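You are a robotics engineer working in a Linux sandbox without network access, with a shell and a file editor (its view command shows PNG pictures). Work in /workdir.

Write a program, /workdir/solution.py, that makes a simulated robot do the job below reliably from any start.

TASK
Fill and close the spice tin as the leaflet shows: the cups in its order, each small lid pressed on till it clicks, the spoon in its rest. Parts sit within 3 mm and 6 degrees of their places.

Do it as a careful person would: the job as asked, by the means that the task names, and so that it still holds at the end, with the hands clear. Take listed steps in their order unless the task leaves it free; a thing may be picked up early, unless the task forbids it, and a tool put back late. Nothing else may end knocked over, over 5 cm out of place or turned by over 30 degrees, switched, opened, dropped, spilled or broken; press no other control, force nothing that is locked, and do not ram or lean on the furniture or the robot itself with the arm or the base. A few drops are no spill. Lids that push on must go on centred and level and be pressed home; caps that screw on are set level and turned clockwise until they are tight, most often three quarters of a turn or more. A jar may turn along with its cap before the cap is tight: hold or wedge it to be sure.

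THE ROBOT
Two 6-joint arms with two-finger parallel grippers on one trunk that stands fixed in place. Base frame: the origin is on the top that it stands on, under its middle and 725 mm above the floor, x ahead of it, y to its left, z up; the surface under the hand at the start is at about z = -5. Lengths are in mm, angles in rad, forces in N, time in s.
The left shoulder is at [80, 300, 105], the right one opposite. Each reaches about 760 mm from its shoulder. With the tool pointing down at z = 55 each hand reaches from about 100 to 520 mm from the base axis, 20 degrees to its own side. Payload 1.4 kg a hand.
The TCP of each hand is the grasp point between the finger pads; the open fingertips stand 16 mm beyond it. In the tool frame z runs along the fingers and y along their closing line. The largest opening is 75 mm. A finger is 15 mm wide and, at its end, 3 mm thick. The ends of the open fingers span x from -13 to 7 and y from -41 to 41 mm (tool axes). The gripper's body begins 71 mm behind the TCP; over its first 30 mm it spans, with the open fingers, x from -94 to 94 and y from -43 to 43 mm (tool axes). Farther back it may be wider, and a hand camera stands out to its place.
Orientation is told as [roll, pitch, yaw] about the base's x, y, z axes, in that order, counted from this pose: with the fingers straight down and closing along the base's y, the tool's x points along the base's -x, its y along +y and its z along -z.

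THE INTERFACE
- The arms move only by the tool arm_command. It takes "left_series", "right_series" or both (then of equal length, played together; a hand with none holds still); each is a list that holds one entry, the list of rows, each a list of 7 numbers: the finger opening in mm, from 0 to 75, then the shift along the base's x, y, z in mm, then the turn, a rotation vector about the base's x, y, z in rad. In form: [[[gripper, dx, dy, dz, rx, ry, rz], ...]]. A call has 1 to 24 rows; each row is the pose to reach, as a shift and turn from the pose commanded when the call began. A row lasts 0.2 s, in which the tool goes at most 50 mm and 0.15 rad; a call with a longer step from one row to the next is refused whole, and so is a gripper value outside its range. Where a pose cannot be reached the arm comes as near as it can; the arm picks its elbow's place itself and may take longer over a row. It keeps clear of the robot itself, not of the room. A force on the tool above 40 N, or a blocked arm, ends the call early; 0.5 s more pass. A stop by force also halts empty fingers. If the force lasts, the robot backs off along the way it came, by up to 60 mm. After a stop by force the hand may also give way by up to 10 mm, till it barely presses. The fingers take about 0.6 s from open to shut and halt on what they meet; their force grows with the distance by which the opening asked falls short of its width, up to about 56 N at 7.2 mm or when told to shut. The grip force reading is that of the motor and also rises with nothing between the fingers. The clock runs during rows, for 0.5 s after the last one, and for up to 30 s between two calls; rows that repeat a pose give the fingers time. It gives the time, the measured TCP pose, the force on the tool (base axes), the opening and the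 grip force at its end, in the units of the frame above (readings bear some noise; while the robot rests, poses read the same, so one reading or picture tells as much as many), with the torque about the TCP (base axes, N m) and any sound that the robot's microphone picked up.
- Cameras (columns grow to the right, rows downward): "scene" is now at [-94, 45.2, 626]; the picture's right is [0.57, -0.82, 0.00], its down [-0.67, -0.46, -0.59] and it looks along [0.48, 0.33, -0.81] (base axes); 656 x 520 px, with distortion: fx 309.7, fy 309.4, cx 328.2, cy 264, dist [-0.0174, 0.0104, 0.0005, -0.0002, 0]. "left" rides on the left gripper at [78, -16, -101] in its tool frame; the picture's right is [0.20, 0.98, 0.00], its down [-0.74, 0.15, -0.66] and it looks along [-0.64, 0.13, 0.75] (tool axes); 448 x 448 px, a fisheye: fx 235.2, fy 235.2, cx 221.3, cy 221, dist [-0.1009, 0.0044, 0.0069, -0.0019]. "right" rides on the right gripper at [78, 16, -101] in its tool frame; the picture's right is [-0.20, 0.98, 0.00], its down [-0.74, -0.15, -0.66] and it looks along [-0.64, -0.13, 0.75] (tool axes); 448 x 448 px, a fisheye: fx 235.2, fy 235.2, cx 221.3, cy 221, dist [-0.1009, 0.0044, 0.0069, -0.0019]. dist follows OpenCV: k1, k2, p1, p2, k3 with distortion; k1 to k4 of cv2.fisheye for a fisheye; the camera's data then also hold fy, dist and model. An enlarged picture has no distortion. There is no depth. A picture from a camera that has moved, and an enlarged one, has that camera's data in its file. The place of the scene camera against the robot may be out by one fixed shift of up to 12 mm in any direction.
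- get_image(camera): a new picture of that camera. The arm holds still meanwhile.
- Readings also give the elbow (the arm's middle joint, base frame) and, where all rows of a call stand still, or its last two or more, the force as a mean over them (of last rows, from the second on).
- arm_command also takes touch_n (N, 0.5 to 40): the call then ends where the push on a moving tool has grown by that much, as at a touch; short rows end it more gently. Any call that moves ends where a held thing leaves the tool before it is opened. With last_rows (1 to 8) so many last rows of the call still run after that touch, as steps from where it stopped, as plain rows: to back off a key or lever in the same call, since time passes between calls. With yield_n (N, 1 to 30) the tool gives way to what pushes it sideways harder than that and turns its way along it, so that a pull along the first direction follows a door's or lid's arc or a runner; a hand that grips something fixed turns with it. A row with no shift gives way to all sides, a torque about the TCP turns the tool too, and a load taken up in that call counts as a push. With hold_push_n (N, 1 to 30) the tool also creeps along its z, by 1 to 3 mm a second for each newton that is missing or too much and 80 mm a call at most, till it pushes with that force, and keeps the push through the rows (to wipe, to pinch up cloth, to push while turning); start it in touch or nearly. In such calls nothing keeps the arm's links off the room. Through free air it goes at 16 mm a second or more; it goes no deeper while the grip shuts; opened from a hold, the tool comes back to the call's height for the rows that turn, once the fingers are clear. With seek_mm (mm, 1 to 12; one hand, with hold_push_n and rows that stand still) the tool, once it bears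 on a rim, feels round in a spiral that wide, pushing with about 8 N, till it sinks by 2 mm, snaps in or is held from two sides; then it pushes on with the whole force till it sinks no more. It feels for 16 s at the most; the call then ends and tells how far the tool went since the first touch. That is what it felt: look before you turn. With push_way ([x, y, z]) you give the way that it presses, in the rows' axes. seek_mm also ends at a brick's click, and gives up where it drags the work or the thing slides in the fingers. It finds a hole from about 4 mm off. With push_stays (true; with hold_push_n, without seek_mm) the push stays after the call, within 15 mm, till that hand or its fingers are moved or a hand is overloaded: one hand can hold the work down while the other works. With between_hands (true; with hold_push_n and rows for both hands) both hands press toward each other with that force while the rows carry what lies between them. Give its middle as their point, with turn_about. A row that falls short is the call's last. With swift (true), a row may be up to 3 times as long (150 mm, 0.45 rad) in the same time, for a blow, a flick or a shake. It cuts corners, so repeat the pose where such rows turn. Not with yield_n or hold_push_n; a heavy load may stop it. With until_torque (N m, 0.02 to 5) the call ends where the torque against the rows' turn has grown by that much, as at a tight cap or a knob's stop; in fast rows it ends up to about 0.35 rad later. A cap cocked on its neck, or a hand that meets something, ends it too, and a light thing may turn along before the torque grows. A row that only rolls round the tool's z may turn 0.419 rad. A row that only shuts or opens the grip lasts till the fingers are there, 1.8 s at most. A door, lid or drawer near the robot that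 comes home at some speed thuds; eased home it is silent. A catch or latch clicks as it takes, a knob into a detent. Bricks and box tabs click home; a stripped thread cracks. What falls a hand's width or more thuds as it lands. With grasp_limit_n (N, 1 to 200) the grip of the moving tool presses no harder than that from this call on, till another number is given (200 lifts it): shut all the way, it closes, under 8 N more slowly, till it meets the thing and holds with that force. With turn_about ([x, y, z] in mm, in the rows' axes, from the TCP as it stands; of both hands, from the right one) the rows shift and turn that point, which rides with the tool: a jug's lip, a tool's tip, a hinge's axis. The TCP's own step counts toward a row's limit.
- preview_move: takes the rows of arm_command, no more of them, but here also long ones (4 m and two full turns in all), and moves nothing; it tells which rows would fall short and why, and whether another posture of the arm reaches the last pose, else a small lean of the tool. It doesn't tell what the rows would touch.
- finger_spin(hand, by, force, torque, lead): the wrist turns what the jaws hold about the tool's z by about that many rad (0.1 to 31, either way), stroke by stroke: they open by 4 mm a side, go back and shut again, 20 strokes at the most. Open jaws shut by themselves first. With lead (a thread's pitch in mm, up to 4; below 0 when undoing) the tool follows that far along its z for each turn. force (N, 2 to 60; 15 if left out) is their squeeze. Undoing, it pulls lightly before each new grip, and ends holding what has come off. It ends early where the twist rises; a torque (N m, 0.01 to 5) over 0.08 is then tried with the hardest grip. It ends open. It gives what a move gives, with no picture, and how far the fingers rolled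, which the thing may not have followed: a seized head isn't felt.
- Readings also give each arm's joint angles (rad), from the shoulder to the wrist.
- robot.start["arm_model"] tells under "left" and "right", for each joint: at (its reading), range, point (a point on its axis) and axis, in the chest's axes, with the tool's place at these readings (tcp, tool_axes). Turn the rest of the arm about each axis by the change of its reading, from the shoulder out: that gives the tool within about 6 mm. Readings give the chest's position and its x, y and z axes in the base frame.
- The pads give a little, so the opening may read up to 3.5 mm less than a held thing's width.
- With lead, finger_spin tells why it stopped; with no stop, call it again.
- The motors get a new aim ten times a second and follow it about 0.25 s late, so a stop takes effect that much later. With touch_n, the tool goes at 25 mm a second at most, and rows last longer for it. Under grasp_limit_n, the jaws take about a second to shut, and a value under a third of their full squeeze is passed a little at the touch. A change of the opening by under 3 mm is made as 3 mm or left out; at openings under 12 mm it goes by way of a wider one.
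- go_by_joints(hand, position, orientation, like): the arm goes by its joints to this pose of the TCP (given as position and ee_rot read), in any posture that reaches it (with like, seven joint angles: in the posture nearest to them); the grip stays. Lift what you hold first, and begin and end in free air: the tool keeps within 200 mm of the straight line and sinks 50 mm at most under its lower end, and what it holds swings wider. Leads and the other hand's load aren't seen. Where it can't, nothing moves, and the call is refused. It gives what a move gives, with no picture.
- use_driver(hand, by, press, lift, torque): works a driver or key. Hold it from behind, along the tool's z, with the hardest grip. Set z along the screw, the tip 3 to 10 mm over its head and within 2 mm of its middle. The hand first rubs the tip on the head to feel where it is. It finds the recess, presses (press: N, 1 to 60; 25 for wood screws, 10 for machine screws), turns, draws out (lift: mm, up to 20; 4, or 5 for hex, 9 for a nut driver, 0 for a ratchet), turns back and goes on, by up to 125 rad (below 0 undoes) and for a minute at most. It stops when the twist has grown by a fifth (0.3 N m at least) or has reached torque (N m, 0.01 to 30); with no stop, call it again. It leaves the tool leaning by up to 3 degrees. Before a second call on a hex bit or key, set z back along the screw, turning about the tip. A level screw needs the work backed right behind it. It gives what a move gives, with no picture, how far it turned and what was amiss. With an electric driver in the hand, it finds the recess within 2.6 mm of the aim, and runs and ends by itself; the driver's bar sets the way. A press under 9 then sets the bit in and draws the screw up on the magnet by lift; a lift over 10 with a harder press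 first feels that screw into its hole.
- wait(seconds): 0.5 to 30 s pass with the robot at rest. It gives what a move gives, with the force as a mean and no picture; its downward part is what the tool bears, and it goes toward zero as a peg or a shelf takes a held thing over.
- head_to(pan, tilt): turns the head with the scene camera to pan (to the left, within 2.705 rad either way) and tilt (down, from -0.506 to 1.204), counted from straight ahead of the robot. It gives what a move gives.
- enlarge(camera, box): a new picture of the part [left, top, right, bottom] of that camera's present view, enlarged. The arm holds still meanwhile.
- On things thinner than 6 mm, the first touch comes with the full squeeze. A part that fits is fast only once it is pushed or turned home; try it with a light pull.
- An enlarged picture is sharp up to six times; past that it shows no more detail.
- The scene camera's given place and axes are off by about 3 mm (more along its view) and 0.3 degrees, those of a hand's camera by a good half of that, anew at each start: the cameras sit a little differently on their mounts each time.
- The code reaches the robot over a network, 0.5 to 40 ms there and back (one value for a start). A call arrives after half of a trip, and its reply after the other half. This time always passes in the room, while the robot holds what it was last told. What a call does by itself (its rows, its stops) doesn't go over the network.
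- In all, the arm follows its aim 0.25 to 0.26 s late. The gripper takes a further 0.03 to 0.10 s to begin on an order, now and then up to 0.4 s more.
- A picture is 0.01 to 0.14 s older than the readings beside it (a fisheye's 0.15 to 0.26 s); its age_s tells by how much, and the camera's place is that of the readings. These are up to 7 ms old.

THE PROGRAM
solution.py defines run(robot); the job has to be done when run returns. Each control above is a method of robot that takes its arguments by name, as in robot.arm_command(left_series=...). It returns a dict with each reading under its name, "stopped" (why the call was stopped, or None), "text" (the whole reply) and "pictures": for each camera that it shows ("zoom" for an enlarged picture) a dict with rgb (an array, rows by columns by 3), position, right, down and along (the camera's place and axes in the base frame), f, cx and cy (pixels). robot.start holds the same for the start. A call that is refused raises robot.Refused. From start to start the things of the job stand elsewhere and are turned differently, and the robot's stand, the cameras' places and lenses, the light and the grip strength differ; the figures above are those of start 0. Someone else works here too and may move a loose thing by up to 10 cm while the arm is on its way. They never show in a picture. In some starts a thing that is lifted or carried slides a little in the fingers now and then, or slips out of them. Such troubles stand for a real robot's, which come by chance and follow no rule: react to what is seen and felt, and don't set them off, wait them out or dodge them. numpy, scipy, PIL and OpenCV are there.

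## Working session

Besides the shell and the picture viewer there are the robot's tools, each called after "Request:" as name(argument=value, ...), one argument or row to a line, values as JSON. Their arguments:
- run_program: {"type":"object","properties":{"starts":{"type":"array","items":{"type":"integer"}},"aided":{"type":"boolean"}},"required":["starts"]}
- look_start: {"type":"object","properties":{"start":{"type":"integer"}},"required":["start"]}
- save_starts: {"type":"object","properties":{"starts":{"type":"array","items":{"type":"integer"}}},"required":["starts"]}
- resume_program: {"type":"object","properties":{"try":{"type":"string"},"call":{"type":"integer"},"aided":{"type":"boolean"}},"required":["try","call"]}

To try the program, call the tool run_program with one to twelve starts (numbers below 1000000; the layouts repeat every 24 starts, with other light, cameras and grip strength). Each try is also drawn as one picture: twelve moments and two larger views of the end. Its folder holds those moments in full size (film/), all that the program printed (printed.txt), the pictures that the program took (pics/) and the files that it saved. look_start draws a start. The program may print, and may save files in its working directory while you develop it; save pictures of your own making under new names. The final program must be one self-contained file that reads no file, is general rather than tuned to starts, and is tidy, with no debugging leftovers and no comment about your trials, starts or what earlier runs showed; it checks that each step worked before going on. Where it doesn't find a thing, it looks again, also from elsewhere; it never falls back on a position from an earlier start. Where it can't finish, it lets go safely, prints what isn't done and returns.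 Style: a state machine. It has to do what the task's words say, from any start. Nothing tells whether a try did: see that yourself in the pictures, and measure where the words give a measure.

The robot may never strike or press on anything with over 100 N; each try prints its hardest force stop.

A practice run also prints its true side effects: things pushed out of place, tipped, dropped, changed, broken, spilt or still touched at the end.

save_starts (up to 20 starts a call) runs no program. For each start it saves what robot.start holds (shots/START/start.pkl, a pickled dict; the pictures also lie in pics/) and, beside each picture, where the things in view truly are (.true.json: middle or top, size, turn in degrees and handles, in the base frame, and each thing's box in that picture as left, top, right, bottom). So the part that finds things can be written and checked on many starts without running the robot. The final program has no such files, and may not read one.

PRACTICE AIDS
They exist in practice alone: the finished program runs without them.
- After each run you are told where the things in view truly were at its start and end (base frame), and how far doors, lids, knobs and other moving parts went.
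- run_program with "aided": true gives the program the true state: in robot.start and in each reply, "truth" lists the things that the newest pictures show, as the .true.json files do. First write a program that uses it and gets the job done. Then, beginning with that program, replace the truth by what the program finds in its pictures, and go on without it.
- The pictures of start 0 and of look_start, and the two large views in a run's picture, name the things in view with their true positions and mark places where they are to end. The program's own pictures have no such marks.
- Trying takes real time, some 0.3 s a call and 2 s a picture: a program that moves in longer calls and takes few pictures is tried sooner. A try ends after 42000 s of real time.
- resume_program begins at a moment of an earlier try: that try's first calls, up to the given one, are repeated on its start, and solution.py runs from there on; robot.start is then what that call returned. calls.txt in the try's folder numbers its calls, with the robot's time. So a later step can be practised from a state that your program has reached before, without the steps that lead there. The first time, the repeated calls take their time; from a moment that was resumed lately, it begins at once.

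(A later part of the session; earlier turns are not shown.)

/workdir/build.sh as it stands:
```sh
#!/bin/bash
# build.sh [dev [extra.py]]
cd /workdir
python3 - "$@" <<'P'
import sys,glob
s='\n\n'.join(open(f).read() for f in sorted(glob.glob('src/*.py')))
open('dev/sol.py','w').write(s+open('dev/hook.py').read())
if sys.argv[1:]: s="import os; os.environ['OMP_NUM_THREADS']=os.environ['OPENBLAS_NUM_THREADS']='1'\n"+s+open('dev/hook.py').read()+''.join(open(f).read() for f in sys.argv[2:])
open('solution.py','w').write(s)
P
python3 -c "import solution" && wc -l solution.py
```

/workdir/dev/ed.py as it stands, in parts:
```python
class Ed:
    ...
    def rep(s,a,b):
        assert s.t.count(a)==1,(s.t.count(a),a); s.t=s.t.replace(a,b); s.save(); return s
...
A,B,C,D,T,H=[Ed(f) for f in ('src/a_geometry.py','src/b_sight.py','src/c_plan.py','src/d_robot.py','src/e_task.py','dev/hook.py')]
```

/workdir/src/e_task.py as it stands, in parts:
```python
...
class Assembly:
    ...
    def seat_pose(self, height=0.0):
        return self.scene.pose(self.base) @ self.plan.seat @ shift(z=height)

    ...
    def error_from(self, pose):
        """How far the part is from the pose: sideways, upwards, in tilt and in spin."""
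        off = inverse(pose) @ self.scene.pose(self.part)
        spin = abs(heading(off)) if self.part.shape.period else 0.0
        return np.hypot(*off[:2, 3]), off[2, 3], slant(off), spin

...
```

```bash
cd /workdir; cat src/e_task.py; cat dev/hook.py dev/o_skip.py dev/o_k.py dev/rep.py dev/ed.py
```

```text
# ---------------------------------------------------------------- the job

# The leaflet's cups in its order: the spice, its Lab colour, and its bearing in the tin in degrees,
# counted to the left from the back. The first cup goes in the middle.
SPICES = (("salt", (88, 0, 4), None), ("mustard", (22, 2, 0), 90), ("chilli", (42, 55, 40), 30),
          ("turmeric", (72, 15, 70), -30), ("rock salt", (70, 22, 12), -90),
          ("cumin", (42, 12, 25), -150), ("fennel", (58, -22, 42), 150))

# The stations of a survey. Each has a posture of the hand (bearing and distance from the arm's foot,
# height, lean and spin; angles in degrees) and the patches of the table that the head sees then.
STATIONS = (((75, 300, 130, 8, 0), ((320, 330), (380, 50), (210, 130), (200, -40))),
            ((-15, 380, 130, 10, 0), ((250, 540), (300, 730), (420, 600))),
            ((-45, 270, 105, 20, -75), ()), ((-55, 350, 105, 5, 0), ()),
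            ((-35, 260, 105, 25, 70), ()), ((5, 250, 150, 0, 0), ()),
            ((55, 330, 110, 5, 45), ()), ((60, 420, 125, 15, -40), ()))
ON_THE_MAT = spread(3, 0.05, 0.04, 2)
ANYWHERE = spread(3, 2.5, 3, 3)
IN_THE_HAND = spread(1.5, 1.5, 2, 2)
SLIDING = spread(0.7, 1, 1, 0.7)
NUDGED = spread(0.5, 0.1, 0.15, 0.5)
ON_ITS_SEAT = spread(1, 1, 1, 1.5)
MOST_TRIES = 6
HARDEST_PUSH = 30.0


class State(Enum):
    SURVEY = auto()
    CHOOSE = auto()
    APPROACH = auto()
    GRASP = auto()
    CARRY = auto()
    ALIGN = auto()
    SET_DOWN = auto()
    PRESS = auto()
    RELEASE = auto()
    CHECK = auto()
    RECOVER = auto()
    WITHDRAW = auto()
    END = auto()


@dataclass
class Step:
    """One step of the leaflet: a part of this shape goes on a seat of an earlier step's part."""
    name: str
    shape: Shape
    on: "Step"
    seat: np.ndarray
    colour: tuple = None
    part: Frame = None
    tries: int = 0
    done: bool = False


def leaflet(tin):
    first = Step("tin", TIN, None, np.eye(4), part=tin, done=True)
    cups = [Step(f"{name} cup", CUP, first, shift(z=TIN_FLOOR) if bearing is None
                 else turn(z=bearing * DEG) @ shift(CUP_CIRCLE, 0, TIN_FLOOR), colour)
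            for name, colour, bearing in SPICES]
    lids = [Step(f"lid of the {cup.name}", SMALL_LID, cup, shift(z=CUP_HEIGHT - SMALL_PLUG))
            for cup in cups]
    big_lid = Step("big lid", BIG_LID, first, shift(z=TIN_HEIGHT - BIG_PLUG))
    rest = shift(REST_X, 0, BIG_LID_TOP) @ turn(z=-90 * DEG) @ shift(-SPOON_MIDDLE)
    return [*cups, *lids, big_lid, Step("spoon", SPOON, big_lid, rest)]


def posture(bearing, distance, height, lean, spin):
    return (shift(*SHOULDER[:2], height) @ turn(z=bearing * DEG) @ shift(distance)
            @ turn(z=spin * DEG) @ turn(y=-lean * DEG))


class Assembly:
    """The state machine. Each state is the method of its name and gives the next state."""

    def __init__(self, robot):
        self.scene = Scene()
        self.arm, self.eyes = Arm(robot, self.scene), Eyes(robot, self.scene)
        self.tin = self.scene.add_part("tin", TIN)
        self.steps = leaflet(self.tin)
        for number, step in enumerate(self.steps):
            self.scene.add_part(f"part {number}", step.shape)
        self.step = self.plan = None
        self.calibrated = False
        self.lacking = {}

    def run(self):
        state = State.SURVEY
        while state is not State.END:
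            state = self.advance(state)
        undone = [step.name for step in self.steps if not step.done]
        print("Not done: " + ", ".join(undone) if undone else "The tin is filled and closed.")

    def advance(self, state):
        try:
            return getattr(self, state.name.lower())()
        except Setback as setback:
            print(f"{state.name}, {self.step.name if self.step else 'start'}: {setback}")
            return {State.RECOVER: State.WITHDRAW, State.WITHDRAW: State.END}.get(
                state, State.RECOVER)

    # What the states share.

    @property
    def part(self):
        return self.step.part

    @property
    def base(self):
        return self.step.on.part

    @property
    def handling(self):
        return HANDLING[self.step.shape]

    def loose(self, shape):
        return [part for part in self.scene.known_parts()
                if part.shape is shape and part.parent is None]

    def skyline(self):
        """The height at which a thing passes over all that stands on the mat."""
        return CLEAR_AIR + max([TIN_HEIGHT] + [
            self.scene.pose(part)[2, 3] + part.shape.height
            for part in self.scene.known_parts() if part.parent is not self.scene.hand])

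    def travel_empty(self, goal):
        self.arm.travel(goal, self.skyline() - TIP + 4)

    def take_in(self, picture):
        """Gives the parts that the picture shows, and forgets loose ones that have gone."""
        seen, self.lacking = self.scene.observe(picture)
        for part, in_view in self.lacking.items():
            part.known = part.parent is not None or in_view < Scene.FULL_VIEW
        return seen

    def look(self):
        return self.take_in(self.eyes.from_hand())

    def look_from_head(self, pose, radius=135):
        return self.take_in(self.eyes.from_head(pose[:3, 3], radius))

    def seat_pose(self, height=0.0):
        return self.scene.pose(self.base) @ self.plan.seat @ shift(z=height)

    def hand_for(self, pose):
        """The hand's pose that gives the held part this pose."""
        return pose @ inverse(self.part.local)

    def error_from(self, pose):
        """How far the part is from the pose: sideways, upwards, in tilt and in spin."""
        off = inverse(pose) @ self.scene.pose(self.part)
        spin = abs(heading(off)) if self.part.shape.period else 0.0
        return np.hypot(*off[:2, 3]), off[2, 3], slant(off), spin

    def check_grip(self):
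        if abs(self.scene.opening - (self.handling.width - 1)) > 3.5:
            raise Setback("the fingers do not hold it")

    def look_at_held(self):
        self.check_grip()
        self.scene.loosen(self.part, SLIDING)
        seen = self.look()
        lacking = self.part in self.lacking
        if self.step.shape is BIG_LID:
            seen |= self.look_from_head(self.scene.pose(self.part))
        if lacking and self.part not in seen:
            raise Setback("it does not show in the fingers")
        return seen

    def touched(self):
        """Allows for what the hand may have pushed while it was down in the tin."""
        self.scene.loosen(self.tin, NUDGED * [1, 1, 0.1, 0.1, 0.1, 1])
        for part in self.scene.known_parts():
            if part.parent is self.tin:
                self.scene.loosen(part, NUDGED)

    # The states.

    def survey(self):
        """Looks round until all parts are known. The first, full round tells the arm's errors."""
        sigma = ANYWHERE if self.calibrated else ON_THE_MAT
        for hand, patches in STATIONS:
            self.travel_empty(posture(*hand))
            for x, y in patches:
                picture = self.eyes.from_head((x, y, 20), 175)
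                self.take_in(picture)
                self.scene.search(picture, [0.0], sigma)
            picture = self.eyes.from_hand()
            if self.take_in(picture) or self.calibrated:
                self.scene.search(picture, [0.0], sigma)
            if self.calibrated and self.scene.known_parts() == self.scene.parts:
                break
        self.calibrated = True
        return State.CHOOSE

    def choose(self):
        """Takes the next step of the leaflet and picks the part for it."""
        waiting = [step for step in self.steps if not step.done]
        if not waiting or waiting[0].tries >= MOST_TRIES:
            return State.WITHDRAW
        self.step = waiting[0]
        self.step.tries += 1
        parts = self.loose(self.step.shape)
        if self.step.shape is CUP and parts:
            gaps = np.array([[np.sum((np.mean(part.colours, axis=0) - step.colour) ** 2)
                              for part in parts] for step in waiting if step.shape is CUP])
            parts = [parts[j] for i, j in zip(*linear_sum_assignment(gaps)) if i == 0]
        if not parts or not self.base.known:
            return State.SURVEY
        middle = self.scene.pose(self.tin)[:3, 3]
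        self.step.part = min(parts, key=lambda p: np.linalg.norm(p.local[:3, 3] - middle))
        return State.APPROACH

    def approach(self):
        """Brings the open hand over the part and makes sure that it is still there."""
        rise = self.skyline() - (self.scene.pose(self.base) @ self.step.seat)[2, 3]
        self.plan = plan_grip(self.scene, self.part, self.base, self.step.seat, rise)
        if self.plan is None:
            raise Setback("no grip reaches both it and its seat")
        self.arm.asked_opening = self.plan.opening
        self.travel_empty(shift(z=36) @ self.scene.pose(self.part) @ self.plan.reach)
        if self.part not in self.look():
            self.part.known = False
            self.scene.search(self.eyes.from_hand(), [0.0], ANYWHERE)
            return State.CHOOSE
        return State.GRASP

    def grasp(self):
        for height in (4, 0):
            self.arm.go(shift(z=height) @ self.scene.pose(self.part) @ self.plan.reach)
            if height and self.part not in self.look():
                raise Setback("it is no longer between the fingers")
        self.arm.set_fingers(0, self.handling.squeeze)
        self.scene.put(self.part, self.arm.pose() @ inverse(self.plan.hold), IN_THE_HAND,
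                       self.scene.hand)
        self.check_grip()
        return State.CARRY

    def carry(self):
        self.arm.go(shift(z=12) @ self.arm.pose(), Arm.SLOW)
        self.look_at_held()
        goal = self.hand_for(self.seat_pose(self.skyline() - self.seat_pose()[2, 3]))
        self.arm.travel(goal, goal[2, 3])
        if not any(part.rides_on(self.tin) for part in self.look_at_held()):
            raise Setback("the tin is not where it was")
        return State.ALIGN

    def align(self):
        """Lowers the part by stages, and at each one corrects its pose by sight."""
        for height in self.handling.stages:
            room = 0.7 if height == self.handling.stages[-1] else 1.2
            for _ in range(6):
                self.arm.go(self.hand_for(self.seat_pose(height)), 12)
                self.look_at_held()
                aside, above, tilt, spin = self.error_from(self.seat_pose(height))
                if aside < room and abs(above) < 2.5 and max(tilt, spin) < 1.2 * DEG:
                    break
        return State.PRESS if self.handling.pressed else State.SET_DOWN

    def set_down(self):
        for _ in range(3):
            self.arm.go(self.hand_for(self.seat_pose(-1.2)), Arm.SLOW)
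            self.touched()
            self.look_at_held()
            if self.error_from(self.seat_pose())[1] < 0.8:
                return State.RELEASE
        raise Setback("it does not come down on its seat")

    def press(self):
        """Pushes the lid straight down, a little harder each time, until it clicks."""
        self.arm.clicked = False
        self.arm.go(self.hand_for(self.seat_pose(2)), Arm.SLOW)
        self.look_at_held()
        home = links(self.scene.read_joints(self.hand_for(self.seat_pose())))[-1]
        pushed = np.zeros(6)
        while not self.arm.clicked and self.arm.push < HARDEST_PUSH and pushed[2] > -30:
            step = 0.6 * difference(home, links(self.scene.joints)[-1])
            step[2] = -2
            pushed += step
            self.arm.command([step] * 3)
        self.touched()
        self.look_at_held()
        self.arm.command([-pushed * share for share in (0.25, 0.5, 0.7, 0.7)])
        return State.RELEASE

    def release(self):
        self.scene.put(self.part, self.scene.pose(self.part), ON_ITS_SEAT, self.base)
        self.arm.set_fingers(self.handling.openings[1])
        self.arm.follow(([shift(z=18) @ self.arm.pose()], Arm.SLOW),
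                        ([shift(z=48) @ self.arm.pose()], Arm.GENTLE))
        self.touched()
        return State.CHECK

    def check(self):
        if self.part not in self.look():
            raise Setback("it does not show on its seat")
        aside, above, tilt, spin = self.error_from(self.seat_pose())
        if aside > 2.5 or abs(above) > 1.5 or max(tilt, spin) > 4 * DEG:
            print(f"it sits {aside:.1f} mm aside and {above:.1f} mm high")
        self.step.done = True
        return State.CHOOSE

    def recover(self):
        return State.WITHDRAW

    def withdraw(self):
        self.travel_empty(posture(*STATIONS[0][0]))
        return State.END


def run(robot):
    Assembly(robot).run()


# ---------------------------------------------------------------- DEV HOOK
import sys, pickle, time, os, traceback
np.set_printoptions(precision=1, suppress=True, linewidth=200)
cv2.setNumThreads(1)
KIND = {TIN: 'T', CUP: 'c', SMALL_LID: 'l', BIG_LID: 'B', SPOON: 'S'}
def nm(p): return KIND[p.shape] + (str((p.slot.start - 39) // 6 % 7) if p.shape in (CUP, SMALL_LID) else '')
def six(a, b=np.eye(4)): return difference(a, b) * [1, 1, 1, 57.3, 57.3, 57.3]
def snap(S):
    return dict(e=S.arm_errors.copy(), c=S.covariance.copy(), j=S.joints, o=S.opening,
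                f=[(S.frames.index(f.parent) if f.parent else None, f.local.copy(), f.known, f.unsure, f.colours) for f in S.frames])
class Spy:
    def __init__(s, robot):
        s.r = robot; s.start = robot.start; s.Refused = robot.Refused; s.n = 0; s.truth = {}; s.t = 0; s.texts = open('texts.txt', 'w'); os.makedirs('obs', exist_ok=True)
    def __getattr__(s, name):
        def call(**k):
            r = getattr(s.r, name)(**k); s.n += 1; s.last = r
            s.texts.write(f"#{s.n} {name} {k}\n{r['text']}\n{r.get('truth') if r['pictures'] else ''}\n"); s.texts.flush()
            if name == 'arm_command':
                s.t = r['time_s']; rows = k['left_series'][0]
                extra = [l for l in r['text'].split('\n') if l and not l.startswith(('right', 'chest', 'head', 'left', 'time'))]
                print(f"  #{s.n} t{s.t:.0f} {len(rows)}r g{rows[-1][0]:.0f}", np.array(rows[-1][1:]) * [1, 1, 1, 57.3, 57.3, 57.3], 'p', r['left_position'], 'F', r['left_ft_force'], 'o', r['left_opening'], r['stopped'] or '', extra or '')
            if name == 'enlarge':
                d = dict(r['pictures']['zoom']); d['rgb'] = cv2.imencode('.png', d['rgb'], [cv2.IMWRITE_PNG_COMPRESSION, 1])[1]
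                pickle.dump((d, k['camera'], snap(s.A.scene), r.get('truth')), open(f'obs/{s.n}.pkl', 'wb'))
            return r
        return call
def run(robot):
    out = sys.stdout; sys.stdout = open('out.txt', 'w', buffering=1); t0 = time.process_time()
    spy = Spy(robot); A = Assembly(spy); spy.A = A; S = A.scene; notes = []
    observe, search, advance = S.observe, S.search, A.advance
    def obs(picture, *a, **k):
        seen, exp = observe(picture, *a, **k); e = ''
        if A.step and A.plan and A.step.part is not None and A.part.known:
            if A.part.parent is not None: e = f"seat{six(S.pose(A.part), A.seat_pose())}"
            if A.part.parent in (None, S.hand): e += f" hand{six(inverse(A.arm.pose()) @ S.pose(A.part) @ A.plan.hold)}"
        print(f"  #{spy.n} {picture.camera.name[0].upper()}", ' '.join(f'{nm(p)}:{v * 100:.0f}' for p, v in seen.items()), 'MISS ' * any(p not in seen for p in exp) + ' '.join(nm(p) for p in exp if p not in seen), e)
        pickle.dump((snap(S), [S.frames.index(p) for p in seen]), open(f'obs/{spy.n}b.pkl', 'wb'))
        return seen, exp
    def srch(picture, *a, **k):
        before = S.known_parts(); t = time.process_time(); search(picture, *a, **k)
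        if S.known_parts() != before: print(f"  #{spy.n} search {time.process_time() - t:.1f}s", *[f'{nm(p)}{six(S.pose(p))[[0, 1, 2, 5]]}' for p in S.known_parts() if p not in before])
        pickle.dump((snap(S), [S.frames.index(p) for p in S.known_parts()]), open(f'obs/{spy.n}b.pkl', 'wb'))
    def adv(state):
        print(state.name, A.step.name if A.step and state is not State.CHOOSE else '', f'cpu{time.process_time() - t0:.0f}')
        nxt = advance(state)
        if nxt is State.RECOVER: notes.append(f'{state.name}@{spy.n}')
        if state is State.APPROACH and A.plan: print('  plan', round(A.plan.cost, 1), 'lean', round(slant(A.plan.hold) / DEG), 'tip', carry(turn(z=-heading(A.plan.hold)) @ A.plan.hold, TIP * UP), 'open', A.plan.opening, 'yaw', round(heading(A.arm.pose()) / DEG), round(heading(A.seat_pose() @ A.plan.hold) / DEG), 'skew', round((heading(A.plan.reach) - heading(A.plan.hold)) / DEG))
        if state in (State.SURVEY, State.WITHDRAW): print('  colours', *[np.mean(p.colours, 0).round() for p in S.parts if p.colours], 'arm', S.arm_errors * np.r_[[57] * 6, 1, 1, 1, [57] * 6], 'seat', six(S.hand_camera.local, CAMERA_SEAT))
        return OPTIONS(A, state, nxt) or nxt
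    S.observe, S.search, A.advance = obs, srch, adv
    try: A.run()
    except Exception: traceback.print_exc(file=sys.stdout); raise
    finally: sys.stdout.flush(); sys.stdout = out
    print('undone', [s.name for s in A.steps if not s.done][:1], notes, f'cpu {time.process_time() - t0:.0f}')
def OPTIONS(A, state, nxt): pass
def OPTIONS(A, state, nxt):
    if state is State.SURVEY and len(A.steps) == 16: A.steps = [A.steps[i] for i in KEEP]
KEEP=(0,5,7,12,14,15)
import os; os.environ['OMP_NUM_THREADS']=os.environ['OPENBLAS_NUM_THREADS']='1'
import sys,glob; sys.path.insert(0,'/workdir/dev')
from sol import *
import geo
def blank():
    S=Scene(); t=S.add_part('tin',TIN)
    for n,s in enumerate(leaflet(t)): S.add_part(f'part {n}',s.shape)
    return S
def restore(sn):
    S=blank(); S.arm_errors=sn['e']; S.covariance=sn['c'].copy(); S.joints=sn['j']; S.opening=sn['o']
    for f,(p,l,k,u,c) in zip(S.frames,sn['f']): f.parent=None if p is None else S.frames[p]; f.local=l; f.known=k; f.unsure=u; f.colours=c
    return S
def rdir(run): return glob.glob(f'/workdir/runs/*{run}')[0] if not os.path.isdir(run) else run
def load(run,n,after=False):
    d,cam,sn,truth=pickle.load(open(f'{rdir(run)}/obs/{n}.pkl','rb')); d['rgb']=cv2.imdecode(d['rgb'],1)
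    if after and os.path.exists(f'{rdir(run)}/obs/{n}b.pkl'): sn=pickle.load(open(f'{rdir(run)}/obs/{n}b.pkl','rb'))[0]
    S=restore(sn); pic=S.picture(d,S.hand_camera if cam=='left' else S.head_camera); pic.truth=truth
    return S,pic
def overlay(S,pic,s=1.0,draw=True):
    im=cv2.resize(pic.rgb,None,fx=s,fy=s,interpolation=cv2.INTER_CUBIC)
    for p in S.known_parts() if draw else ():
        t=S.trace(pic,p)
        if len(t.points): geo.draw(im,S.projection(pic,p,t,None)[0][::2],(0,255,255) if p.parent is S.hand else (255,0,255),s)
    return im
if __name__=='__main__':
    # rep.py cols size run:n[a|r] ...   a = after fit, r = raw
    ims=[]
    for a in sys.argv[3:]:
        if ':' in a: run,a=a.split(':')
        S,pic=load(run,int(a.strip('ar')),'a' in a); im=overlay(S,pic,int(sys.argv[2])/pic.size[0],'r' not in a); cv2.putText(im,run+':'+a,(3,14),0,.5,(255,255,0)); ims.append(im)
    geo.sheet(ims,int(sys.argv[1]))
class Ed:
    def __init__(s,f): s.f='/workdir/'+f; s.t=open(s.f).read()
    def rep(s,a,b):
        assert s.t.count(a)==1,(s.t.count(a),a); s.t=s.t.replace(a,b); s.save(); return s
    def cut(s,a,b,new):
        i=s.t.index(a); j=s.t.index(b,i) if b else len(s.t); s.t=s.t[:i]+new+s.t[j:]; s.save(); return s
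    def save(s): open(s.f,'w').write(s.t)
A,B,C,D,T,H=[Ed(f) for f in ('src/a_geometry.py','src/b_sight.py','src/c_plan.py','src/d_robot.py','src/e_task.py','dev/hook.py')]
```

```bash
cd /workdir; tail -30 runs/013_start0/out.txt | cut -c1-260; tail -12 runs/013_start0/texts.txt | cut -c1-300
```

```text
  #29 L c2:99 c3:84 c4:98 c5:100 c6:76   hand[ 0.7 -1.  -5.5 -0.   0.2 -0.3]
  #30 t48 3r g75 [ 1.   0.6 -5.6 -0.2  0.  -0.3] p [166.7, 700.0, 38.9] F [-1.7, -3.3, -1.5] o 75.1  
  #31 t51 5r g0 [0. 0. 0. 0. 0. 0.] p [166.5, 699.8, 38.5] F [0.6, 3.3, 3.5] o 57.1  
CARRY salt cup cpu11
  #32 t52 5r g0 [ 0.2 -0.2 12.   0.  -0.  -0. ] p [166.7, 699.7, 48.7] F [-0.4, -0.4, -1.7] o 57.1  
  #33 L c2:95 c4:99 c5:100 c6:72 c3:86  seat[-87.6 321.9   6.3  -0.2   0.2  61.2] hand[-1.1 -0.   0.1 -0.2  0.7  0. ]
  #34 t57 18r g0 [ 100.1 -327.9   64.6   -1.     0.1  -61.2] p [265.1, 371.8, 115.1] F [1.3, -0.1, -0.5] o 57.1  
  #35 L T:90 c0:71 c1:97 c4:80 l1:100 c3:86  seat[-1.2  0.4 75.8  0.1  0.6 -0. ] hand[-1.  -0.   0.3  0.   0.6  0. ]
ALIGN salt cup cpu12
  #36 t59 7r g0 [  0.7  -0.3 -37.8  -0.1  -0.6   0. ] p [267.8, 371.3, 77.4] F [0.9, 0.2, -0.3] o 57.1  
  #37 L T:89 c0:71 c3:85 c4:63  seat[ 1.8 -0.3 38.3 -0.2 -0.1 -0.2] hand[-1.1  0.   0.2 -0.1  0.7  0. ]
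  #38 t60 3r g0 [-1.8  0.3 -0.3  0.2  0.1  0.2] p [265.7, 371.3, 76.1] F [1.0, -1.0, 0.3] o 57.1  
  #39 L T:91 c0:76 c4:68 c3:86  seat[-0.3 -0.8 37.  -0.3  0.  -0.2] hand[-1.1 -0.1  0.3 -0.1  0.7  0. ]
  #40 t62 6r g0 [  0.1   0.6 -28.    0.3  -0.1   0.2] p [266.7, 371.6, 48.9] F [-0.1, 0.4, 0.1] o 57.1  
  #41 L T:85 c3:87 c0:55  seat[ 1.   0.5  9.8  0.4 -0.2  0.1] hand[-1.1  0.   0.3 -0.   0.9  0. ]
  #42 t63 3r g0 [-1.  -0.2 -0.9 -0.4  0.2 -0.1] p [265.8, 371.4, 47.6] F [1.0, 0.3, -0.8] o 57.1  
  #43 L T:85 c0:68 c3:88  seat[0.3 0.3 8.6 0.3 0.1 0.1] hand[-1.1  0.   0.3 -0.1  0.9  0. ]
SET_DOWN salt cup cpu12
  #44 t65 5r g0 [-0.4 -0.1 -9.8 -0.3 -0.1 -0.1] p [264.1, 372.1, 40.1] F [1.2, 0.5, 6.6] o 57.1  
  #45 L T:85 c3:84  seat[-1.3  0.3  1.1 -0.   0.2  0.1] hand[-1.  -0.   0.3  0.   1.2  0. ]
  #46 t66 3r g0 [ 1.3 -0.4 -2.3  0.  -0.2 -0.1] p [264.4, 371.1, 39.3] F [-1.3, 0.4, 12.9] o 57.1  
  #47 L T:86 c3:85  seat[-1.3  0.4  0.9  0.1  0.2 -0.3] hand[-1.   0.   0.3  0.1  1.1  0. ]
  #48 t67 3r g0 [ 1.2 -0.3 -2.1 -0.1 -0.2  0.3] p [264.3, 371.1, 38.9] F [-0.7, -0.1, 17.3] o 57.1  
  #49 L T:85 c3:87  seat[-1.4  0.3  0.9  0.1  0.3 -0.3] hand[-1.   0.   0.4  0.1  1.   0. ]
SET_DOWN, salt cup: it does not come down on its seat
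RECOVER salt cup cpu13
WITHDRAW salt cup cpu13
  #50 t71 17r g0 [-137.6  237.5  100.2    6.6   -4.9   56.1] p [129.6, 606.5, 132.9] F [0.1, -1.1, -1.8] o 57.1  
  colours [30.  6. 13.] [21.  1.  2.] [ 43. -13.  28.] [71. -1.  4.] [50. 15. 11.] [57. 13. 53.] [39. 39. 29.] arm [-0.6  0.4  0.3  3.4 -2.1  3.5 11.  -2.9 -8.9  0.3 -1.   0.2  0.4  0.3  0.4] seat [ 0.3  0.3  1.4 -0.   0.   0. ]
Not done: salt cup, cumin cup, lid of the salt cup, lid of the cumin cup, big lid, spoon
right_ft_force: [0.5, -0.1, 1.0]
right_mean force: [-0.15, -0.16, 0.1]
right_moment: [-0.02, 0.02, 0.0]
right_opening: 75.1
right_grip_force: 0.1
right_joint angles: [0.005, 0.435, 0.0, 1.271, 1.435, 1.567, 0.007]
right_elbow: [190.9, -299.0, 344.1]
left joints allow a turn about the tool's z of: [2.094, -2.269]
chest position: [-0.0, 0.1, 104.9]
chest axes: [[1.0, 0.0, 0.0], [0.0, 1.0, 0.0], [0.0, 0.0, 1.0]]
head pan, tilt: [0.499, 0.949]
```

```bash
cd /workdir/dev; python3 - <<'P'
from ed import *
T.rep("self.error_from(self.seat_pose())[1] < 0.8","self.error_from(self.seat_pose())[1] < 2")
P
cd ..; ./build.sh dev dev/o_skip.py dev/o_k.py
```

```text
1435 solution.py
```

Request:
run_program(
  starts=[0],
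  aided=true,
)

```text
start 0: the program ran to its end; ended at 151 s after 121 calls; force stops 0; side effects: none; picture: runs/014_start0/film.png
truly, at the start (base frame, mm): round spice tin middle [268.0, 364.0, 36.0], turned -91.0 degrees; salt cup middle [182.0, 687.0, 21.0], turned -91.0 degrees; turmeric cup middle [180.0, 603.0, 21.0], turned -91.0 degrees; chilli cup middle [184.0, 771.0, 21.0], turned -91.0 degrees; mustard cup middle [178.0, 519.0, 21.0], turned -91.0 degrees; fennel cup middle [268.0, 685.0, 21.0], turned -91.0 degrees; cumin cup middle [264.0, 517.0, 21.0], turned -91.0 degrees; rock salt cup middle [266.0, 601.0, 21.0], turned -91.0 degrees; big tin lid middle [368.0, 62.0, 21.0], turned -91.0 degrees; spice spoon middle [287.0, 769.0, 10.0], turned -1.0 degrees; small cup lid middle [167.0, 216.0, 15.0], turned -91.0 degrees; small cup lid middle [237.0, 215.0, 15.0], turned -91.0 degrees; small cup lid middle [165.0, 132.0, 15.0], turned -91.0 degrees; small cup lid middle [235.0, 131.0, 15.0], turned -91.0 degrees; small cup lid middle [164.0, 48.0, 15.0], turned -91.0 degrees; small cup lid middle [234.0, 47.0, 15.0], turned -91.0 degrees
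truly, at the end (base frame, mm): round spice tin middle [268.0, 364.0, 36.0], turned -91.0 degrees; salt cup middle [269.0, 363.0, 25.0], turned -156.0 degrees; turmeric cup middle [180.0, 603.0, 21.0], turned -91.0 degrees; chilli cup middle [184.0, 771.0, 21.0], turned -91.0 degrees; mustard cup middle [178.0, 519.0, 21.0], turned -91.0 degrees; fennel cup middle [268.0, 685.0, 21.0], turned -91.0 degrees; cumin cup middle [264.0, 517.0, 21.0], turned -91.0 degrees; rock salt cup middle [216.0, 335.0, 25.0], turned -98.0 degrees; big tin lid middle [368.0, 62.0, 21.0], turned -91.0 degrees; spice spoon middle [287.0, 769.0, 10.0], turned -1.0 degrees; small cup lid middle [168.0, 214.0, 15.0], turned -93.0 degrees; small cup lid middle [269.0, 363.0, 48.0], turned -57.0 degrees; small cup lid middle [165.0, 132.0, 15.0], turned -91.0 degrees; small cup lid middle [235.0, 131.0, 15.0], turned -91.0 degrees; small cup lid middle [164.0, 48.0, 15.0], turned -91.0 degrees; small cup lid middle [234.0, 47.0, 15.0], turned -91.0 degrees
undone ['lid of the cumin cup'] ['CARRY@120'] cpu 18
```

```bash
cd /workdir; awk '/APPROACH lid of the salt/{f=1} f' runs/014_start0/out.txt | cut -c1-220
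```

```text
APPROACH lid of the salt cup cpu16
  #82 t106 15r g40 [  20.4 -135.3  -21.1    2.6   -7.5  -47.8] p [234.9, 210.7, 69.5] F [-0.2, 0.9, 1.0] o 38.9  
  #83 L c3:68 l0:100 l1:100 l3:100 l5:90 B:89   hand[ -4.3   0.2 -35.8   0.5   0.4   0.2]
  plan 0.1 lean 8 tip [-1.2  0.  10.1] open 40 yaw 1 34 skew 0
GRASP lid of the salt cup cpu16
  #84 t107 5r g40 [  0.5  -0.4 -32.2   0.4   0.4   0.3] p [235.0, 210.7, 37.7] F [-0.7, 0.6, 0.5] o 38.9  
  #85 L c3:67 l0:99 l1:94 l3:100 l5:93 B:60   hand[-0.2 -0.3 -4.1  0.1 -0.1  0.1]
  #86 t108 3r g40 [ 0.3 -0.4 -4.1  0.1 -0.1  0.2] p [235.5, 210.7, 34.3] F [0.4, -0.6, 1.1] o 38.9  
  #87 t110 3r g0 [0. 0. 0. 0. 0. 0.] p [236.0, 211.1, 33.0] F [-0.2, -0.2, 1.1] o 11.9  
CARRY lid of the salt cup cpu16
  #88 t112 5r g0 [ 0.1  0.1 12.1 -0.  -0.   0. ] p [236.6, 211.1, 45.3] F [-0.6, 0.5, -1.0] o 11.9  
  #89 L c3:71 l0:97 l3:100 l5:95 B:89 l1:92  seat[ -29.9 -148.   -21.     0.1   -0.8  -33. ] hand[-0.6  0.3  0.8 -0.2 -0.7  0. ]
  #90 t115 14r g0 [ 28.2 158.6  64.7   1.3   1.2  33.1] p [265.0, 368.1, 108.9] F [-0.2, -0.6, -0.7] o 11.9  
  #91 L T:86 c0:76 c1:85 c2:87 c3:78 c4:92 S:73 l1:94  seat[ 0.8 -1.3 43.8  0.2  0.6  0.2] hand[-0.5  0.2  0.5 -0.1 -0.3  0. ]
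ALIGN lid of the salt cup cpu17
  #92 t117 6r g0 [ -1.5   1.6 -34.8  -0.1  -0.5  -0.2] p [262.2, 370.2, 74.6] F [-0.4, -0.8, -0.3] o 11.9  
  #93 L T:92 c0:80 c2:94 c3:77 c4:86 l1:88  seat[-1.3  0.2  9.3  0.1  0.3  0.2] hand[-0.5  0.2  0.5 -0.  -0.4  0. ]
  #94 t118 3r g0 [ 1.2 -0.1 -0.3 -0.1 -0.3 -0.2] p [263.2, 370.0, 73.5] F [2.0, -0.2, 0.2] o 11.9  
  #95 L T:90 c0:77 c2:93 c3:82 c4:86 l1:90  seat[-0.4 -0.   8.1  0.1 -0.2 -0.1] hand[-0.5  0.2  0.5  0.  -0.4  0. ]
PRESS lid of the salt cup cpu17
  #96 t120 4r g0 [ 0.4  0.1 -6.1 -0.1  0.2  0.1] p [263.9, 370.5, 68.0] F [-0.6, 0.0, 0.1] o 11.9  
  #97 L T:89 c0:83 c2:92 c3:73 c4:86 l1:92  seat[ 0.5  0.8  2.9  0.1 -0.3 -0. ] hand[-0.5  0.3  0.5 -0.  -0.5  0. ]
  #98 t121 3r g0 [-0.2 -0.5 -2.  -0.1  0.2  0. ] p [264.0, 370.1, 66.0] F [-0.2, 0.5, 1.4] o 11.9  
  #99 t122 3r g0 [-0.3 -0.1 -2.   0.  -0.1  0. ] p [263.7, 370.6, 65.5] F [1.0, -1.2, 7.3] o 11.9  
  #100 t124 3r g0 [-0.1 -0.4 -2.   0.  -0.1 -0.1] p [264.1, 370.0, 65.4] F [0.9, 0.3, 12.0] o 11.9  
  #101 t125 3r g0 [-0.3 -0.1 -2.   0.  -0.1  0. ] p [263.5, 369.4, 64.1] F [-0.3, 1.9, 15.4] o 11.9  ['heard: snap']
  #102 t126 3r g0 [ 0.   0.3 -2.  -0.1  0.3  0. ] p [263.3, 369.9, 63.7] F [-0.2, 0.1, 19.8] o 11.9  
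  #103 t127 3r g0 [ 0.2 -0.  -2.  -0.1  0.2  0. ] p [263.1, 370.0, 62.1] F [-0.7, -0.8, 21.6] o 11.9  
  #104 t128 3r g0 [ 0.3 -0.1 -2.   0.1 -0.1 -0.1] p [262.9, 369.6, 61.0] F [-0.8, -0.8, 23.1] o 11.9  
  #105 t129 3r g0 [ 0.4  0.2 -2.   0.1 -0.2 -0. ] p [261.3, 369.1, 59.2] F [-1.2, -0.2, 25.0] o 11.9  
  #106 t130 3r g0 [ 1.4  0.5 -2.  -0.  -0.1  0. ] p [261.1, 368.7, 58.7] F [-2.7, 0.3, 31.8] o 12.5  
  #107 L T:87 c4:83 c3:66 l1:94 c0:79 c2:93  seat[ 0.6  0.7 -0.5  0.4 -0.6 -0. ] hand[-0.2  0.3  1.2  0.2 -0.4 -0. ]
  #108 t132 4r g0 [-0.9  0.3 12.6  0.  -0.   0. ] p [263.8, 370.5, 63.7] F [-2.1, -0.1, 2.7] o 12.5  
RELEASE lid of the salt cup cpu18
  #109 t133 2r g24 [0. 0. 0. 0. 0. 0.] p [263.0, 371.4, 63.8] F [-2.1, -0.8, 2.8] o 23.5  
  #110 t135 9r g24 [ 0.4  0.1 48.1  0.  -0.  -0. ] p [263.8, 371.4, 111.4] F [0.2, 0.5, -0.5] o 23.5  
CHECK lid of the salt cup cpu18
  #111 L T:68 c0:75 c1:92 c2:89 c4:91 l1:88 c3:64 S:66  seat[ 0.3  0.1  1.3  0.1 -1.2  0.1]
CHOOSE  cpu18
APPROACH lid of the cumin cup cpu18
  #112 t139 12r g40 [ -96.7 -160.7  -42.5   -4.7    6.5  -29. ] p [167.4, 210.1, 70.0] F [-0.3, -0.2, -0.3] o 39.4  
  #113 L c4:75 l0:96 l3:99 l5:88 B:97   hand[ -0.7   1.5 -38.2   0.7   0.1   0.1]
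  plan 0.6 lean 0 tip [-1.6  0.   9.5] open 40 yaw 5 54 skew 0
GRASP lid of the cumin cup cpu18
  #114 t140 5r g40 [ -1.2   0.7 -34.4   0.7   0.2   0.1] p [165.4, 210.5, 34.7] F [0.0, 0.8, 0.4] o 39.4  
  #115 L l0:97 l3:99 l5:97   hand[ 0.6  0.3 -3.3  0.2 -0.3 -0.5]
  #116 t142 3r g40 [ 0.6  0.2 -3.3  0.2 -0.3 -0.4] p [166.2, 210.7, 31.7] F [0.2, 0.1, 1.8] o 39.4  
  #117 t144 3r g0 [0. 0. 0. 0. 0. 0.] p [166.6, 210.8, 31.2] F [0.6, -0.6, -0.1] o 11.9  
CARRY lid of the cumin cup cpu18
  #118 t145 5r g0 [ 0.2  0.1 12.1 -0.  -0.   0. ] p [168.2, 211.0, 42.2] F [0.7, -0.6, -0.9] o 11.9  
  #119 L l0:94 l3:99 B:89 l5:97 c4:61 c3:59  seat[ -45.5 -119.7  -20.9    0.2   -1.2  -48.9] hand[-0.3  0.3 -0.2 -0.5 -0.5  0. ]
  #120 t146 16r g0 [ 43.6 132.1  66.1   1.    1.4  48.9] p [168.4, 211.5, 86.3] F [-2.2, 0.4, -1.3] o 0.0 stopped in row 4 (left hand): the held thing left the tool; the commanded pose is now the measured one ['stopped i
CARRY, lid of the cumin cup: a move ended early: stopped in row 4 (left hand): the held thing left the tool; the commanded pose is now the measured one
RECOVER lid of the cumin cup cpu18
WITHDRAW lid of the cumin cup cpu18
  #121 t151 18r g0 [-40.9 400.   53.2   8.1  -4.4  70.3] p [125.2, 612.1, 140.4] F [-0.7, -0.3, -0.2] o 0.0  
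  colours [31.  6. 13.] [21.  1.  2.] [ 44. -13.  28.] [71. -1.  4.] [50. 15. 11.] [56. 12. 53.] [39. 39. 29.] arm [-0.6  0.3  0.4  3.3 -2.1  3.4  9.8 -5.  -8.2  0.2 -0.9  0.2  0.4  0.8  1. ] seat [ 0.3  0.3  0.8 -0.   0
Not done: lid of the cumin cup, big lid, spoon
```

```bash
cd /workdir; grep -n -i "heard" runs/014_start0/texts.txt | cut -c1-200; grep -A3 "^#120" runs/014_start0/texts.txt | tail -3 | cut -c1-300
cd dev; python3 rep.py 3 448 014_start0:97a 107a 111a
```

```text
1466:heard: snap
time_s: 146.5
left_position: [168.4, 211.5, 86.3]
left_ee_rot: [-0.002, -0.059, 0.014]
```

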